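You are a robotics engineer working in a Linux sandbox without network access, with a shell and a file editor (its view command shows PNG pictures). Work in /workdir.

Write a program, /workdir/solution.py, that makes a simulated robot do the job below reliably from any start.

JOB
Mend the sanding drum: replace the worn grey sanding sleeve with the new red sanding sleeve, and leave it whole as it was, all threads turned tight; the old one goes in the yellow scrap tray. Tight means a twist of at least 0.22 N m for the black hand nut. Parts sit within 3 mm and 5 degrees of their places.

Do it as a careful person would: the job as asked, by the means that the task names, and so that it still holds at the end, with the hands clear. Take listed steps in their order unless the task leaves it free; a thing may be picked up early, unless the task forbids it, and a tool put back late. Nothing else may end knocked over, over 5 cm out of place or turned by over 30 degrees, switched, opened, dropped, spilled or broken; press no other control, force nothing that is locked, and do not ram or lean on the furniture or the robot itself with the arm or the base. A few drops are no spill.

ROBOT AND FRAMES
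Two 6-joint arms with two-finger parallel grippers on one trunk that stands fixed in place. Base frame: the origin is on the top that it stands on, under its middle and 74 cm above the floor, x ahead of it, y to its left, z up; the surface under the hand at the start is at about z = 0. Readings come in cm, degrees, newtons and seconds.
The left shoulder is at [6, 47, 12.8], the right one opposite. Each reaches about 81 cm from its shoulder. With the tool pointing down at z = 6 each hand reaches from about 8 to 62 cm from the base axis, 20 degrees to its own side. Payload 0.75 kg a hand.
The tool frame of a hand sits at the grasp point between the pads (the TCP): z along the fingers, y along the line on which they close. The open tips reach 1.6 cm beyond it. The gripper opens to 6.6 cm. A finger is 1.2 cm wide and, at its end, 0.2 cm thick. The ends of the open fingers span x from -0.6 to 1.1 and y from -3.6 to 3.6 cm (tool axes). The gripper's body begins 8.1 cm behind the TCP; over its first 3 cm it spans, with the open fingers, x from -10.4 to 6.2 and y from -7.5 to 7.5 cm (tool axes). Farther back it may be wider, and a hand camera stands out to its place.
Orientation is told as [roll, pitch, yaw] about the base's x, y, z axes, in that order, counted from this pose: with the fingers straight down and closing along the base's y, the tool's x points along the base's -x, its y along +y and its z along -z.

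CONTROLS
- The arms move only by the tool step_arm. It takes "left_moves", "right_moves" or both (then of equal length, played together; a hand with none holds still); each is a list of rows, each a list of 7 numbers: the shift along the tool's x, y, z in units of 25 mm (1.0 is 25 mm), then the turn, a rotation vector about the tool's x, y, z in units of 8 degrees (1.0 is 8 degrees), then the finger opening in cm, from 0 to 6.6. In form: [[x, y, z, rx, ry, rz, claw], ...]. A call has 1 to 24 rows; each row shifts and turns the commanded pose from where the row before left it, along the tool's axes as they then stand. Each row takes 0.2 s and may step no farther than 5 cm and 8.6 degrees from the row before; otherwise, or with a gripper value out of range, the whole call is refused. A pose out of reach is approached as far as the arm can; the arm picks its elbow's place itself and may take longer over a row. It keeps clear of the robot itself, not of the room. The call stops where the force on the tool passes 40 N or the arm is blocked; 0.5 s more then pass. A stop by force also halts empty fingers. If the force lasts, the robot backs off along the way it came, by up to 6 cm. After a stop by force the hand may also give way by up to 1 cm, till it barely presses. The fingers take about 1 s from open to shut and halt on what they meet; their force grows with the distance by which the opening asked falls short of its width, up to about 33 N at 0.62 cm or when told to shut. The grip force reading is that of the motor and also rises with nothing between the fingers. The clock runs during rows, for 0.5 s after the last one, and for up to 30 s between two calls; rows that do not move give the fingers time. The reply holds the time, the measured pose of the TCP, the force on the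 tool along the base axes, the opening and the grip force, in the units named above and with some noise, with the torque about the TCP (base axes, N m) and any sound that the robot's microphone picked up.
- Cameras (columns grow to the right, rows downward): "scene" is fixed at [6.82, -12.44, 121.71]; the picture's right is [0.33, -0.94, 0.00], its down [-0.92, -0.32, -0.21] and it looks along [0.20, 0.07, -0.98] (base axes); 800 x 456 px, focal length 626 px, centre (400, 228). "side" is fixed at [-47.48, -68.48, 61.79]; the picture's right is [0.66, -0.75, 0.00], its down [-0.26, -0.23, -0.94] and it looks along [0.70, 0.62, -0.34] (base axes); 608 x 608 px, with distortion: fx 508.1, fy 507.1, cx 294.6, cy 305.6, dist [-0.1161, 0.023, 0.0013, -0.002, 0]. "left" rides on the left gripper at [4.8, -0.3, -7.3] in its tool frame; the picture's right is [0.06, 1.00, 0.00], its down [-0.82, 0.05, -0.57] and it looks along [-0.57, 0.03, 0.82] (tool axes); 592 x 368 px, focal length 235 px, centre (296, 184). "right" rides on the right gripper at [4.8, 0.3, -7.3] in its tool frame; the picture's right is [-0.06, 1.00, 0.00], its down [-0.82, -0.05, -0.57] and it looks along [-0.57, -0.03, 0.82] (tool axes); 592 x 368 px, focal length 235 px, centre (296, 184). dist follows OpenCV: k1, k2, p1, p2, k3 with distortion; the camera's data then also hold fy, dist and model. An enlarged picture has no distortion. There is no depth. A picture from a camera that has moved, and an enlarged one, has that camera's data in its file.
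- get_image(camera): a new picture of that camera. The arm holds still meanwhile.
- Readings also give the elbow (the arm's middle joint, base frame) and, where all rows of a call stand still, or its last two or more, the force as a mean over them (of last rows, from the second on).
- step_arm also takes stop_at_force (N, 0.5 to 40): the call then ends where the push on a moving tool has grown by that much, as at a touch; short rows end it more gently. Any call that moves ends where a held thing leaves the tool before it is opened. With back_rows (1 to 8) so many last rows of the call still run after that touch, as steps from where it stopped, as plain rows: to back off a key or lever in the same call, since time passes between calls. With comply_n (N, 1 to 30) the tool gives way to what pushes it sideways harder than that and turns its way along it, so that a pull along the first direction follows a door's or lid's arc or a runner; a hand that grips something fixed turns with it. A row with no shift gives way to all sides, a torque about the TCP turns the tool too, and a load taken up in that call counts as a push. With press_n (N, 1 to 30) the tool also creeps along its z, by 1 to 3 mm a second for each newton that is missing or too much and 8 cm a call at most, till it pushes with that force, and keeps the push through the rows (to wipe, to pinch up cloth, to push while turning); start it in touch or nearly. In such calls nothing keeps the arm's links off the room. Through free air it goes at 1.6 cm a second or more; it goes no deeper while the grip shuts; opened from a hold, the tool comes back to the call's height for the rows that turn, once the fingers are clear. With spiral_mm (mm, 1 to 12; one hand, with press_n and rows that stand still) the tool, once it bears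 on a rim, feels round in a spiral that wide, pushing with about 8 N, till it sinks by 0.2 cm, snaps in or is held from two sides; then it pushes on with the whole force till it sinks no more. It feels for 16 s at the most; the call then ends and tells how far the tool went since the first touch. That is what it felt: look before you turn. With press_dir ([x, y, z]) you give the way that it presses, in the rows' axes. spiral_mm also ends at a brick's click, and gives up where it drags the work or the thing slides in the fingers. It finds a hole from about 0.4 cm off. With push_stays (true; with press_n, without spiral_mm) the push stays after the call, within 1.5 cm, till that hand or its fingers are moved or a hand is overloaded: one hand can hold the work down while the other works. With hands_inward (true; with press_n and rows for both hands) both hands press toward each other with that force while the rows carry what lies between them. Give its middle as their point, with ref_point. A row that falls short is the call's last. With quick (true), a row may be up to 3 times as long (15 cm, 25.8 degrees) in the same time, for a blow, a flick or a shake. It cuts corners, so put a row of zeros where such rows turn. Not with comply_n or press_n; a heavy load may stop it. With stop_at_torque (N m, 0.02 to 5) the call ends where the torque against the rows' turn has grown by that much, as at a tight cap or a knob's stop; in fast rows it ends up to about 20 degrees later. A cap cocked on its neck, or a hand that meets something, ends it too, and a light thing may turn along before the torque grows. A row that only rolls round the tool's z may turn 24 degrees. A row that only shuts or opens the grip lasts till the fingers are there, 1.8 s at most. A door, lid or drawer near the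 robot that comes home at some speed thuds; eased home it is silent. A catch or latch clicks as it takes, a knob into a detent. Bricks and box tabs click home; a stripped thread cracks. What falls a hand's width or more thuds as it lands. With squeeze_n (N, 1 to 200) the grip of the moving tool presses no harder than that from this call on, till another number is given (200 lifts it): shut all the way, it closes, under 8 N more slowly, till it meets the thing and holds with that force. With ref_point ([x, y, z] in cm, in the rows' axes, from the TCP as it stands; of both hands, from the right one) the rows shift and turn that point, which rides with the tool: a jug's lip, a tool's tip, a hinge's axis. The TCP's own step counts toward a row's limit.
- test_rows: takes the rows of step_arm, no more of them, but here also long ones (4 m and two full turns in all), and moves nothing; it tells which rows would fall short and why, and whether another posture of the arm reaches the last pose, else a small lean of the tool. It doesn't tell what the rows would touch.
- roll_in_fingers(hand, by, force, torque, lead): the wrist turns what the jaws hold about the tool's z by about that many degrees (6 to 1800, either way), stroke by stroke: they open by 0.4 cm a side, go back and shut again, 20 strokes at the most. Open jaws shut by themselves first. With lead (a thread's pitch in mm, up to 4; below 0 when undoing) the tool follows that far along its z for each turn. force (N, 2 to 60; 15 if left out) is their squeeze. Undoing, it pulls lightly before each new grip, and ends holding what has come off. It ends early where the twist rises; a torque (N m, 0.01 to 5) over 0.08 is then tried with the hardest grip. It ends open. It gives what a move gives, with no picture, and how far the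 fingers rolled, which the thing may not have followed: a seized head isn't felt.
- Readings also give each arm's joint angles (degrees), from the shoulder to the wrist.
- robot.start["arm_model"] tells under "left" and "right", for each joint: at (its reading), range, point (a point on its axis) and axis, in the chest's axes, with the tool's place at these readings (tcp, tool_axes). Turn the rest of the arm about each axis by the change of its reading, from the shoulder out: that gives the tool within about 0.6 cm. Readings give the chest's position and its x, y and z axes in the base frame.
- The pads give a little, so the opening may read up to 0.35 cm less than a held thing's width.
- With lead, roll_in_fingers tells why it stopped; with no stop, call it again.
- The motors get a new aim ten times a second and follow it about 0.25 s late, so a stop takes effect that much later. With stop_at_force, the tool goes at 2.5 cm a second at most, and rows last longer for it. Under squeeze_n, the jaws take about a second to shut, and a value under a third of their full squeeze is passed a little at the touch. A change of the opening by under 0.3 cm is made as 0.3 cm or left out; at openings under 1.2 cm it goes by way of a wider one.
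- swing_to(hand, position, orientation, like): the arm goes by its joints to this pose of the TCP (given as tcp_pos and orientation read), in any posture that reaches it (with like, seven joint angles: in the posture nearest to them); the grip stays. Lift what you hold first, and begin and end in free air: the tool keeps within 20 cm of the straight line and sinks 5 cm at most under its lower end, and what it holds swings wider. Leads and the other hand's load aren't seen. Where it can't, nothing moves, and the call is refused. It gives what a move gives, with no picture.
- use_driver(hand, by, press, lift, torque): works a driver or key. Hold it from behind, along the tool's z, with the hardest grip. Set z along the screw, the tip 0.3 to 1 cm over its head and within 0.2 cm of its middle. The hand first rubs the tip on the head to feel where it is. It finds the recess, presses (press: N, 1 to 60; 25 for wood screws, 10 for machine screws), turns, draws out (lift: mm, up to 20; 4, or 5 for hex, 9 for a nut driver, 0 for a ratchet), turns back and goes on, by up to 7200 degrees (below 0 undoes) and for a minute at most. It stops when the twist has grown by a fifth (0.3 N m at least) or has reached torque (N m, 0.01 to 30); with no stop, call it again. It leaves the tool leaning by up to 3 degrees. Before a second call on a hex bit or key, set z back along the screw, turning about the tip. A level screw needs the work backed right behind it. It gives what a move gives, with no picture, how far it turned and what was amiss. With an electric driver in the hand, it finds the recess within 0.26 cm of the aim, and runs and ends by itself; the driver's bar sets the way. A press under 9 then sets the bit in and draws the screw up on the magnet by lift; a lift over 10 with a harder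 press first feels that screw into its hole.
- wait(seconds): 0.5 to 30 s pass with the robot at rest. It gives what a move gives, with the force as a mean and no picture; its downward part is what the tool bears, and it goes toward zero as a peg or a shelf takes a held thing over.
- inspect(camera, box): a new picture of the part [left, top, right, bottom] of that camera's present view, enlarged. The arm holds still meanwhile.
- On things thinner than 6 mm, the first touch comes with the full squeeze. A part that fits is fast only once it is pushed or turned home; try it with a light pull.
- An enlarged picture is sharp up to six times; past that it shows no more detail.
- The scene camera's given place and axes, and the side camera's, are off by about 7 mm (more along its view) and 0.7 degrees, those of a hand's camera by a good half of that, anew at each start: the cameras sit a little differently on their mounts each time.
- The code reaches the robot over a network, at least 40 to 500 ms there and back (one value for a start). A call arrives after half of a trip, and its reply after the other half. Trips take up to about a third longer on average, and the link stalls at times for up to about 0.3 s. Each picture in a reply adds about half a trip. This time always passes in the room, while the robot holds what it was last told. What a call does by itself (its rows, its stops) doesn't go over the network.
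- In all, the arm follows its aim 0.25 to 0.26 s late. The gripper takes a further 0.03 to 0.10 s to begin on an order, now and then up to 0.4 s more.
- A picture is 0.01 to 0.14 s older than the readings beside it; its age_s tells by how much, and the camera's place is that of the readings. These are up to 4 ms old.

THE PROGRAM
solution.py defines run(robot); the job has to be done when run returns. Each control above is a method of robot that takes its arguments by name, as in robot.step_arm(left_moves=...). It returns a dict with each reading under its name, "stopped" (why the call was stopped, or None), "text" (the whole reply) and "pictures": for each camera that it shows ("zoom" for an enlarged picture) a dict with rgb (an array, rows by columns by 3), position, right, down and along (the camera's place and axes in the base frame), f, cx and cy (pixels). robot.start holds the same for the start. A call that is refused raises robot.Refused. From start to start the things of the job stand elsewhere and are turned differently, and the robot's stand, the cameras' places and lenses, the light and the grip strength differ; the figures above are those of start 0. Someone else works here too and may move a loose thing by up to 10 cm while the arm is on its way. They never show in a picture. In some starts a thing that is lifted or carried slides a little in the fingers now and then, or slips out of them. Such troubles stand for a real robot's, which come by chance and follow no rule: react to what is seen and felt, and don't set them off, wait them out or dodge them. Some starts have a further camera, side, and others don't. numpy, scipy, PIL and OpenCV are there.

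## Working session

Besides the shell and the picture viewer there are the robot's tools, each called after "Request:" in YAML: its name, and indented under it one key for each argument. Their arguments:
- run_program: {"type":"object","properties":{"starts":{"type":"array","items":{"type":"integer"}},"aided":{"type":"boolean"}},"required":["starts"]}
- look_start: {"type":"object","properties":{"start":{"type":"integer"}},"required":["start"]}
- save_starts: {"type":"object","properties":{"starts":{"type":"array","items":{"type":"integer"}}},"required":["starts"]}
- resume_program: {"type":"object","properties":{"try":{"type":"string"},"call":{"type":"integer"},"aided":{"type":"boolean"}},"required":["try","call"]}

Start 0 reads:
t: 0.0
left_tcp_pos: [28.52, 30.64, 31.78]
left_orientation: [0.3, 0.4, -0.1]
left_ft_force: [-0.2, 0.6, 0.1]
left_moment: [0.0, 0.02, -0.02]
left_grip_width: 6.59
left_gripper_force: 0.0
left_joint angles: [36.0, -12.7, 0.0, 86.5, 0.0, 106.7, 35.8]
left_elbow: [5.42, 47.5, 43.4]
right_tcp_pos: [30.08, -47.01, 32.64]
right_orientation: [0.0, 0.2, 0.2]
right_ft_force: [0.4, 0.0, -1.3]
right_moment: [0.0, 0.02, -0.01]
right_grip_width: 6.59
right_gripper_force: 0.1
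right_joint angles: [0.0, -19.3, 0.0, 90.7, 0.0, 108.8, -0.2]
right_elbow: [1.69, -47.0, 43.09]
chest position: [-0.0, -0.0, 12.8]
chest axes: [[1.0, 0.0, 0.0], [0.0, 1.0, 0.0], [0.0, 0.0, 1.0]]
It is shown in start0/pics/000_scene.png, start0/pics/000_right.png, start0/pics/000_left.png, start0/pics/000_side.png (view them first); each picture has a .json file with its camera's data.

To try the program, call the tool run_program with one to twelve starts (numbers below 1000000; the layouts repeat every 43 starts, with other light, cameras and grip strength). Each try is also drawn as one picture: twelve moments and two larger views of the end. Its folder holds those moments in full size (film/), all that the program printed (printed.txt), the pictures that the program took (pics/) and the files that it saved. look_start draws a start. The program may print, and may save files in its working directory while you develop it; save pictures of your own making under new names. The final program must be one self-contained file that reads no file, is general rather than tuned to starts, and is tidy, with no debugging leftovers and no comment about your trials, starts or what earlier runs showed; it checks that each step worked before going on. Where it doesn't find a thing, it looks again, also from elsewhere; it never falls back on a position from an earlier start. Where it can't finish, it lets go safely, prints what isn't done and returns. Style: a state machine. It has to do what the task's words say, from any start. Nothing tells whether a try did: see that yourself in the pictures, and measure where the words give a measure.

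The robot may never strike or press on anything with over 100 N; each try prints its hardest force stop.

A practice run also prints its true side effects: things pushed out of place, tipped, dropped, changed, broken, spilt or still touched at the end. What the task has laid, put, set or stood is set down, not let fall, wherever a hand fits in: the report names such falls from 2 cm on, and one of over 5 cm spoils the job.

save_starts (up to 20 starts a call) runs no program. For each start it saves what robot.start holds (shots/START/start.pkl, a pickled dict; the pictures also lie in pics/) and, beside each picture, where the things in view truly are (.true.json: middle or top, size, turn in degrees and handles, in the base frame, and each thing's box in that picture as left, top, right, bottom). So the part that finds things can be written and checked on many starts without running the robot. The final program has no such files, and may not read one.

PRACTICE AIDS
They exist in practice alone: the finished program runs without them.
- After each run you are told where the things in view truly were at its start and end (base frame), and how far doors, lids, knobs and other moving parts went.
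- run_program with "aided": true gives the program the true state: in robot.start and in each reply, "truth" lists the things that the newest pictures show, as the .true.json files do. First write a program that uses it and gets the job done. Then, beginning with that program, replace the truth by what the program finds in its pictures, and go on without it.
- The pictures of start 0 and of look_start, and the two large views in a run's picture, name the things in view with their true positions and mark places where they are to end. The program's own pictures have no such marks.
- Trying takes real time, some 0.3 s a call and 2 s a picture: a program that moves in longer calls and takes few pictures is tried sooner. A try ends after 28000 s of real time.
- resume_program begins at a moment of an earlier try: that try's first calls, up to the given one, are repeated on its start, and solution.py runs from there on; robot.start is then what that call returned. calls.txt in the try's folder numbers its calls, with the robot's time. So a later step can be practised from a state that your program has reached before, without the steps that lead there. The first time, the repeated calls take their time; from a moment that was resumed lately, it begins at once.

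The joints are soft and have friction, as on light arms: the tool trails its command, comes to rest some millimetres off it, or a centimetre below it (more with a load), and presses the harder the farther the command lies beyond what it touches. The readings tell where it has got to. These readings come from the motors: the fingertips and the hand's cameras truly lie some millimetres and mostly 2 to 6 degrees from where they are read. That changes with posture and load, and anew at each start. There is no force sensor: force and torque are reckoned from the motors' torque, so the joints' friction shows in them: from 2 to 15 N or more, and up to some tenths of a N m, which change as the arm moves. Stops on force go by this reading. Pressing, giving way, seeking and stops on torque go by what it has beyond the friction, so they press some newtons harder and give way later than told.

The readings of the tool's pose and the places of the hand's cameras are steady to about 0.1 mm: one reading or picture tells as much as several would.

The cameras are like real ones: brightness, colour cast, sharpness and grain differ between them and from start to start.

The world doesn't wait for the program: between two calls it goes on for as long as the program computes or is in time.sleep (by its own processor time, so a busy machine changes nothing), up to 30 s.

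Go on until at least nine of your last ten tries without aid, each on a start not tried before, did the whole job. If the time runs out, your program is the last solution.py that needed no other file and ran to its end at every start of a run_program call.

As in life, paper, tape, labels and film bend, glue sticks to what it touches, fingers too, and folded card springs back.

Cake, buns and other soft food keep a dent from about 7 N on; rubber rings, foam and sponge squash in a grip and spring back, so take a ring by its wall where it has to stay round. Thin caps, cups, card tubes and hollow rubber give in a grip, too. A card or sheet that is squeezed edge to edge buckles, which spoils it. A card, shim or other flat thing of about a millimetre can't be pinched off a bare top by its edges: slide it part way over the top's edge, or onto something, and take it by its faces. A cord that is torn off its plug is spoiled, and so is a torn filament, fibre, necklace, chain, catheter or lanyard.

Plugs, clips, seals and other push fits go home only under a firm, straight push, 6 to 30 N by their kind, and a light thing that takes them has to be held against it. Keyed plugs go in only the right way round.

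```bash
cd /workdir; ls -laR . | head -50; cat start0/pics/*.json; nproc; free -g; python3 -c "import cv2, scipy, numpy; print(cv2.__version__, scipy.__version__, numpy.__version__)"
```

```text
.:
total 16
drwxr-xr-x  4 agent agent 4096 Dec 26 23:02 .
drwxr-xr-x 22 root  root  4096 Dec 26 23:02 ..
drwxr-xr-x  2 agent agent 4096 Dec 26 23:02 pics
drwxr-xr-x  3 agent agent 4096 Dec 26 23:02 start0

./pics:
total 8
drwxr-xr-x 2 agent agent 4096 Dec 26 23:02 .
drwxr-xr-x 4 agent agent 4096 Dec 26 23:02 ..

./start0:
total 12
drwxr-xr-x 3 agent agent 4096 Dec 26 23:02 .
drwxr-xr-x 4 agent agent 4096 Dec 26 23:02 ..
drwxr-xr-x 2 agent agent 4096 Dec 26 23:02 pics

./start0/pics:
total 1616
drwxr-xr-x 2 agent agent   4096 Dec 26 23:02 .
drwxr-xr-x 3 agent agent   4096 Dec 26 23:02 ..
-rw-r--r-- 1 agent agent    192 Jan  1  1970 000_left.json
-rw-r--r-- 1 agent agent 308275 Jan  1  1970 000_left.png
-rw-r--r-- 1 agent agent    195 Jan  1  1970 000_right.json
-rw-r--r-- 1 agent agent 310842 Jan  1  1970 000_right.png
-rw-r--r-- 1 agent agent    194 Jan  1  1970 000_scene.json
-rw-r--r-- 1 agent agent 498496 Jan  1  1970 000_scene.png
-rw-r--r-- 1 agent agent    274 Jan  1  1970 000_side.json
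-rw-r--r-- 1 agent agent 506680 Jan  1  1970 000_side.png
{"position": [23.82, 30.23, 39.1], "right": [-0.0568, 0.9983, 0.0074], "down": [0.8219, 0.0425, 0.568], "along": [0.5669, 0.0384, -0.823], "f": 234.8, "cx": 296.0, "cy": 184.0, "age_s": 0.052}{"position": [25.26, -46.67, 39.81], "right": [0.0571, 0.9983, 0.0011], "down": [0.82, -0.0475, 0.5703], "along": [0.5694, -0.0317, -0.8214], "f": 234.8, "cx": 296.0, "cy": 184.0, "age_s": 0.029}{"position": [6.82, -12.44, 121.71], "right": [0.3284, -0.9445, 0.0], "down": [-0.9231, -0.321, -0.212], "along": [0.2002, 0.0696, -0.9773], "f": 626.4, "cx": 400.0, "cy": 228.0, "age_s": 0.097}{"position": [-47.48, -68.48, 61.79], "right": [0.6635, -0.7482, 0.0], "down": [-0.2577, -0.2285, -0.9388], "along": [0.7024, 0.6229, -0.3444], "f": 508.1, "cx": 294.6, "cy": 305.6, "fy": 507.1, "dist": [-0.1161, 0.023, 0.0013, -0.002, 0], "model": "radial", "age_s": 0.056}2
               total        used        free      shared  buff/cache   available
Mem:               3           0           3           0           0           3
Swap:              0           0           0
4.12.0 1.16.1 2.3.5
```

View /workdir/start0/pics/000_scene.png

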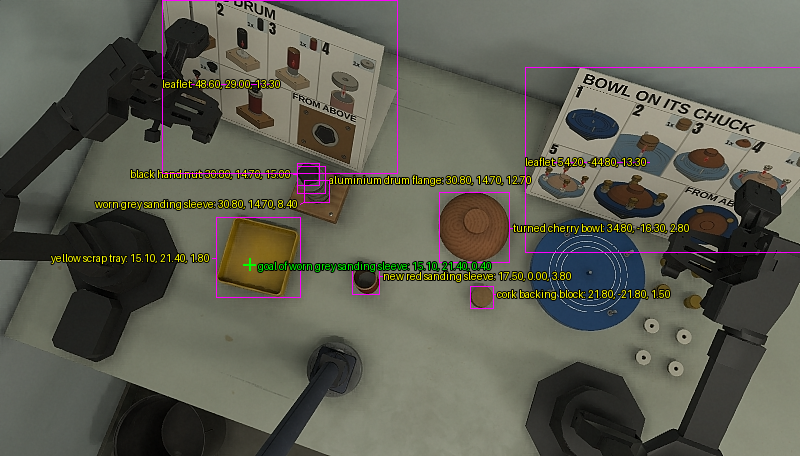

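View /workdir/start0/pics/000_right.png

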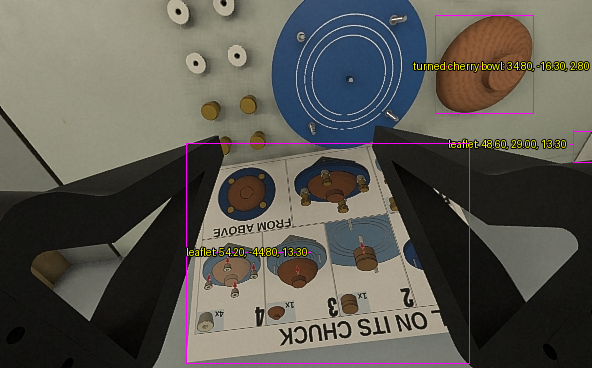

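View /workdir/start0/pics/000_left.png

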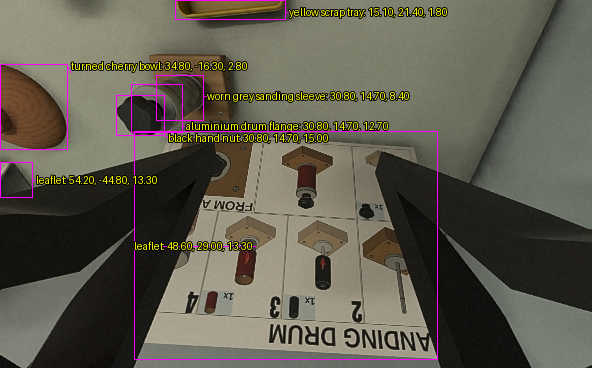

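View /workdir/start0/pics/000_side.png

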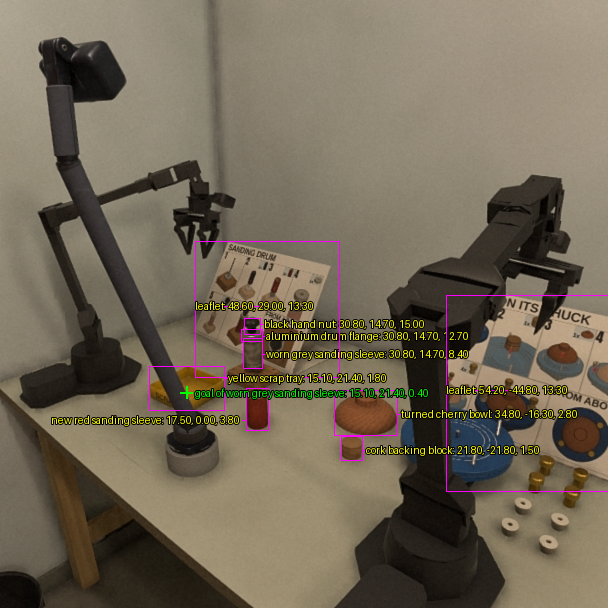

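Request:
save_starts:
  starts: [0,1,2,3,4,5,6,7,8,9,10,11,12,13,14,15,16,17,18,19]

```text
shots/0: start.pkl, pics/000_scene.true.json, pics/000_right.true.json, pics/000_left.true.json, pics/000_side.true.json
shots/1: start.pkl, pics/000_scene.true.json, pics/000_right.true.json, pics/000_left.true.json, pics/000_side.true.json
shots/2: start.pkl, pics/000_scene.true.json, pics/000_right.true.json, pics/000_left.true.json, pics/000_side.true.json
shots/3: start.pkl, pics/000_scene.true.json, pics/000_right.true.json, pics/000_left.true.json, pics/000_side.true.json
shots/4: start.pkl, pics/000_scene.true.json, pics/000_right.true.json, pics/000_left.true.json, pics/000_side.true.json
shots/5: start.pkl, pics/000_scene.true.json, pics/000_right.true.json, pics/000_left.true.json, pics/000_side.true.json
shots/6: start.pkl, pics/000_scene.true.json, pics/000_right.true.json, pics/000_left.true.json, pics/000_side.true.json
shots/7: start.pkl, pics/000_scene.true.json, pics/000_right.true.json, pics/000_left.true.json, pics/000_side.true.json
shots/8: start.pkl, pics/000_scene.true.json, pics/000_right.true.json, pics/000_left.true.json, pics/000_side.true.json
shots/9: start.pkl, pics/000_scene.true.json, pics/000_right.true.json, pics/000_left.true.json, pics/000_side.true.json
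shots/10: start.pkl, pics/000_scene.true.json, pics/000_right.true.json, pics/000_left.true.json, pics/000_side.true.json
shots/11: start.pkl, pics/000_scene.true.json, pics/000_right.true.json, pics/000_left.true.json, pics/000_side.true.json
shots/12: start.pkl, pics/000_scene.true.json, pics/000_right.true.json, pics/000_left.true.json, pics/000_side.true.json
shots/13: start.pkl, pics/000_scene.true.json, pics/000_right.true.json, pics/000_left.true.json, pics/000_side.true.json
shots/14: start.pkl, pics/000_scene.true.json, pics/000_right.true.json, pics/000_left.true.json, pics/000_side.true.json
shots/15: start.pkl, pics/000_scene.true.json, pics/000_right.true.json, pics/000_left.true.json, pics/000_side.true.json
shots/16: start.pkl, pics/000_scene.true.json, pics/000_right.true.json, pics/000_left.true.json, pics/000_side.true.json
shots/17: start.pkl, pics/000_scene.true.json, pics/000_right.true.json, pics/000_left.true.json, pics/000_side.true.json
shots/18: start.pkl, pics/000_scene.true.json, pics/000_right.true.json, pics/000_left.true.json, pics/000_side.true.json
shots/19: start.pkl, pics/000_scene.true.json, pics/000_right.true.json, pics/000_left.true.json, pics/000_side.true.json
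```

```bash
cd /workdir; cat shots/0/pics/000_scene.true.json; echo; python3 -c "
import pickle,pprint
d=pickle.load(open('shots/0/start.pkl','rb'))
for k,v in d.items():
    if k=='pictures':
        for c,p in v.items(): print(c,{a:(b if a!='rgb' else b.shape) for a,b in p.items()})
    else: print(k,':',v)
"
```

```text
{"time_s": 0.0, "things": [{"name": "new red sanding sleeve", "centre": [17.5, 0.0, 3.8], "size": [4.6, 4.6, 7.5], "yaw": -136.0, "tilt": 0, "foot_top_z": [0.0, 7.5], "box": [352, 265, 379, 294]}, {"name": "aluminium drum flange", "centre": [30.8, 14.7, 12.7], "size": [5.0, 4.8, 1.2], "yaw": -90.0, "tilt": 0, "foot_top_z": [12.1, 13.3], "box": [297, 166, 325, 193]}, {"name": "black hand nut", "centre": [30.8, 14.7, 15.0], "size": [4.0, 4.0, 3.3], "yaw": -90.0, "tilt": 0, "foot_top_z": [13.3, 16.6], "box": [297, 163, 319, 185]}, {"name": "worn grey sanding sleeve", "centre": [30.8, 14.7, 8.4], "size": [4.6, 4.6, 7.5], "yaw": -90.0, "tilt": 0, "foot_top_z": [4.6, 12.1], "box": [304, 180, 329, 202]}, {"name": "yellow scrap tray", "top": [15.1, 21.4, 0.4], "size": [12.0, 12.0], "yaw": -85.0}, {"name": "leaflet", "centre": [48.6, 29.0, 13.3], "size": [42.0, 19.3, 26.5], "yaw": -93.0, "tilt": 0, "foot_top_z": [0.0, 26.5], "box": [162, 0, 397, 173]}, {"name": "leaflet", "centre": [54.2, -44.8, 13.3], "size": [42.0, 19.3, 26.5], "yaw": -90.0, "tilt": 0, "foot_top_z": [0.0, 26.5], "box": [525, 67, 800, 252]}, {"name": "yellow scrap tray", "centre": [15.1, 21.4, 1.8], "size": [13.0, 13.0, 3.5], "yaw": -85.0, "tilt": 0, "foot_top_z": [0.0, 3.5], "box": [216, 217, 300, 297]}, {"name": "cork backing block", "centre": [21.8, -21.8, 1.5], "size": [4.0, 4.0, 3.0], "yaw": -90.0, "tilt": 0, "foot_top_z": [0.0, 3.1], "box": [470, 286, 493, 308]}, {"name": "turned cherry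 bowl", "centre": [34.8, -16.3, 2.8], "size": [14.0, 14.0, 5.5], "yaw": -90.0, "tilt": 0, "foot_top_z": [0.0, 5.5], "box": [439, 192, 509, 262]}]}
stopped : None
text : t: 0.0
left_tcp_pos: [28.52, 30.64, 31.78]
left_orientation: [0.3, 0.4, -0.1]
left_ft_force: [-0.2, 0.6, 0.1]
left_moment: [0.0, 0.02, -0.02]
left_grip_width: 6.59
left_gripper_force: 0.0
left_joint angles: [36.0, -12.7, 0.0, 86.5, 0.0, 106.7, 35.8]
left_elbow: [5.42, 47.5, 43.4]
right_tcp_pos: [30.08, -47.01, 32.64]
right_orientation: [0.0, 0.2, 0.2]
right_ft_force: [0.4, 0.0, -1.3]
right_moment: [0.0, 0.02, -0.01]
right_grip_width: 6.59
right_gripper_force: 0.1
right_joint angles: [0.0, -19.3, 0.0, 90.7, 0.0, 108.8, -0.2]
right_elbow: [1.69, -47.0, 43.09]
chest position: [-0.0, -0.0, 12.8]
chest axes: [[1.0, 0.0, 0.0], [0.0, 1.0, 0.0], [0.0, 0.0, 1.0]]
t : 0.0
left_tcp_pos : [28.52, 30.64, 31.78]
left_orientation : [0.3, 0.4, -0.1]
left_ft_force : [-0.2, 0.6, 0.1]
left_moment : [0.0, 0.02, -0.02]
left_grip_width : 6.59
left_gripper_force : 0.0
left_joint angles : [36.0, -12.7, 0.0, 86.5, 0.0, 106.7, 35.8]
left_elbow : [5.42, 47.5, 43.4]
right_tcp_pos : [30.08, -47.01, 32.64]
right_orientation : [0.0, 0.2, 0.2]
right_ft_force : [0.4, 0.0, -1.3]
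right_moment : [0.0, 0.02, -0.01]
right_grip_width : 6.59
right_gripper_force : 0.1
right_joint angles : [0.0, -19.3, 0.0, 90.7, 0.0, 108.8, -0.2]
right_elbow : [1.69, -47.0, 43.09]
chest position : [-0.0, -0.0, 12.8]
chest axes : [[1.0, 0.0, 0.0], [0.0, 1.0, 0.0], [0.0, 0.0, 1.0]]
scene {'position': array([  6.82, -12.44, 121.71]), 'right': array([ 0.3284, -0.9445,  0.    ]), 'down': array([-0.9231, -0.321 , -0.212 ]), 'along': array([ 0.2002,  0.0696, -0.9773]), 'f': 626.4, 'cx': 400.0, 'cy': 228.0, 'age_s': 0.097, 'rgb': (456, 800, 3)}
right {'position': array([ 25.26, -46.67,  39.81]), 'right': array([0.0571, 0.9983, 0.0011]), 'down': array([ 0.82  , -0.0475,  0.5703]), 'along': array([ 0.5694, -0.0317, -0.8214]), 'f': 234.8, 'cx': 296.0, 'cy': 184.0, 'age_s': 0.029, 'rgb': (368, 592, 3)}
left {'position': array([23.82, 30.23, 39.1 ]), 'right': array([-0.0568,  0.9983,  0.0074]), 'down': array([0.8219, 0.0425, 0.568 ]), 'along': array([ 0.5669,  0.0384, -0.823 ]), 'f': 234.8, 'cx': 296.0, 'cy': 184.0, 'age_s': 0.052, 'rgb': (368, 592, 3)}
side {'position': array([-47.48, -68.48,  61.79]), 'right': array([ 0.6635, -0.7482,  0.    ]), 'down': array([-0.2577, -0.2285, -0.9388]), 'along': array([ 0.7024,  0.6229, -0.3444]), 'f': 508.1, 'cx': 294.6, 'cy': 305.6, 'fy': 507.1, 'dist': array([-0.1161,  0.023 ,  0.0013, -0.002 ,  0.    ]), 'model': 'radial', 'age_s': 0.056, 'rgb': (608, 608, 3)}
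arm_model : {'left': {'at': [35.98, -12.7, 0.0, 86.51, 0.05, 106.71, 35.84], 'range': [[-175.0, 175.0], [-104.0, 70.0], [0.0, 0.0], [2.0, 178.0], [-175.0, 175.0], [-105.0, 126.0], [-175.0, 175.0]], 'point': [[6.0, 47.0, -4.8], [6.0, 47.0, 0.0], [6.0, 47.0, 0.0], [5.37, 47.46, 30.58], [20.91, 36.18, 36.15], [28.68, 30.53, 38.94], [28.6, 30.58, 28.47]], 'axis': [[0.0, 0.0, -1.0], [0.5875, 0.8092, 0.0], [0.0, 0.0, 0.0], [0.5875, 0.8092, 0.0], [-0.7771, 0.5643, -0.2787], [0.5877, 0.8091, -0.0008], [0.008, -0.0048, 1.0]], 'slides': [False, False, False, False, False, False, False], 'tcp': [28.53, 30.63, 18.97], 'tool_axes': [[-1.0, 0.002, 0.0072], [0.002, 1.0, 0.0048], [-0.0072, 0.0048, -1.0]]}, 'right': {'at': [0.03, -19.27, 0.0, 90.71, -0.04, 108.84, -0.25], 'range': [[-175.0, 175.0], [-104.0, 70.0], [0.0, 0.0], [2.0, 178.0], [-175.0, 175.0], [-105.0, 126.0], [-175.0, 175.0]], 'point': [[6.0, -47.0, -4.8], [6.0, -47.0, 0.0], [6.0, -47.0, 0.0], [1.72, -47.0, 30.29], [20.68, -46.99, 36.65], [30.16, -46.99, 39.84], [30.11, -46.99, 29.36]], 'axis': [[0.0, 0.0, 1.0], [-0.0005, 1.0, 0.0], [0.0, 0.0, 0.0], [-0.0005, 1.0, 0.0], [0.948, 0.0005, 0.3184], [-0.0003, 1.0, -0.0006], [-0.0049, -0.0006, -1.0]], 'slides': [False, False, False, False, False, False, False], 'tcp': [30.07, -47.0, 19.86], 'tool_axes': [[-1.0, -0.0038, 0.0041], [-0.0038, 1.0, -0.0006], [-0.0041, -0.0006, -1.0]]}}
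```

Request:
save_starts:
  starts: [20,21,22,23,24,25,26,27,28,29,30,31,32,33,34,35,36,37,38,39]

```text
shots/20: start.pkl, pics/000_scene.true.json, pics/000_right.true.json, pics/000_left.true.json, pics/000_side.true.json
shots/21: start.pkl, pics/000_scene.true.json, pics/000_right.true.json, pics/000_left.true.json, pics/000_side.true.json
shots/22: start.pkl, pics/000_scene.true.json, pics/000_right.true.json, pics/000_left.true.json, pics/000_side.true.json
shots/23: start.pkl, pics/000_scene.true.json, pics/000_right.true.json, pics/000_left.true.json, pics/000_side.true.json
shots/24: start.pkl, pics/000_scene.true.json, pics/000_right.true.json, pics/000_left.true.json, pics/000_side.true.json
shots/25: start.pkl, pics/000_scene.true.json, pics/000_right.true.json, pics/000_left.true.json, pics/000_side.true.json
shots/26: start.pkl, pics/000_scene.true.json, pics/000_right.true.json, pics/000_left.true.json, pics/000_side.true.json
shots/27: start.pkl, pics/000_scene.true.json, pics/000_right.true.json, pics/000_left.true.json, pics/000_side.true.json
shots/28: start.pkl, pics/000_scene.true.json, pics/000_right.true.json, pics/000_left.true.json, pics/000_side.true.json
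shots/29: start.pkl, pics/000_scene.true.json, pics/000_right.true.json, pics/000_left.true.json, pics/000_side.true.json
shots/30: start.pkl, pics/000_scene.true.json, pics/000_right.true.json, pics/000_left.true.json, pics/000_side.true.json
shots/31: start.pkl, pics/000_scene.true.json, pics/000_right.true.json, pics/000_left.true.json, pics/000_side.true.json
shots/32: start.pkl, pics/000_scene.true.json, pics/000_right.true.json, pics/000_left.true.json, pics/000_side.true.json
shots/33: start.pkl, pics/000_scene.true.json, pics/000_right.true.json, pics/000_left.true.json, pics/000_side.true.json
shots/34: start.pkl, pics/000_scene.true.json, pics/000_right.true.json, pics/000_left.true.json, pics/000_side.true.json
shots/35: start.pkl, pics/000_scene.true.json, pics/000_right.true.json, pics/000_left.true.json, pics/000_side.true.json
shots/36: start.pkl, pics/000_scene.true.json, pics/000_right.true.json, pics/000_left.true.json, pics/000_side.true.json
shots/37: start.pkl, pics/000_scene.true.json, pics/000_right.true.json, pics/000_left.true.json, pics/000_side.true.json
shots/38: start.pkl, pics/000_scene.true.json, pics/000_right.true.json, pics/000_left.true.json, pics/000_side.true.json
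shots/39: start.pkl, pics/000_scene.true.json, pics/000_right.true.json, pics/000_left.true.json, pics/000_side.true.json
```

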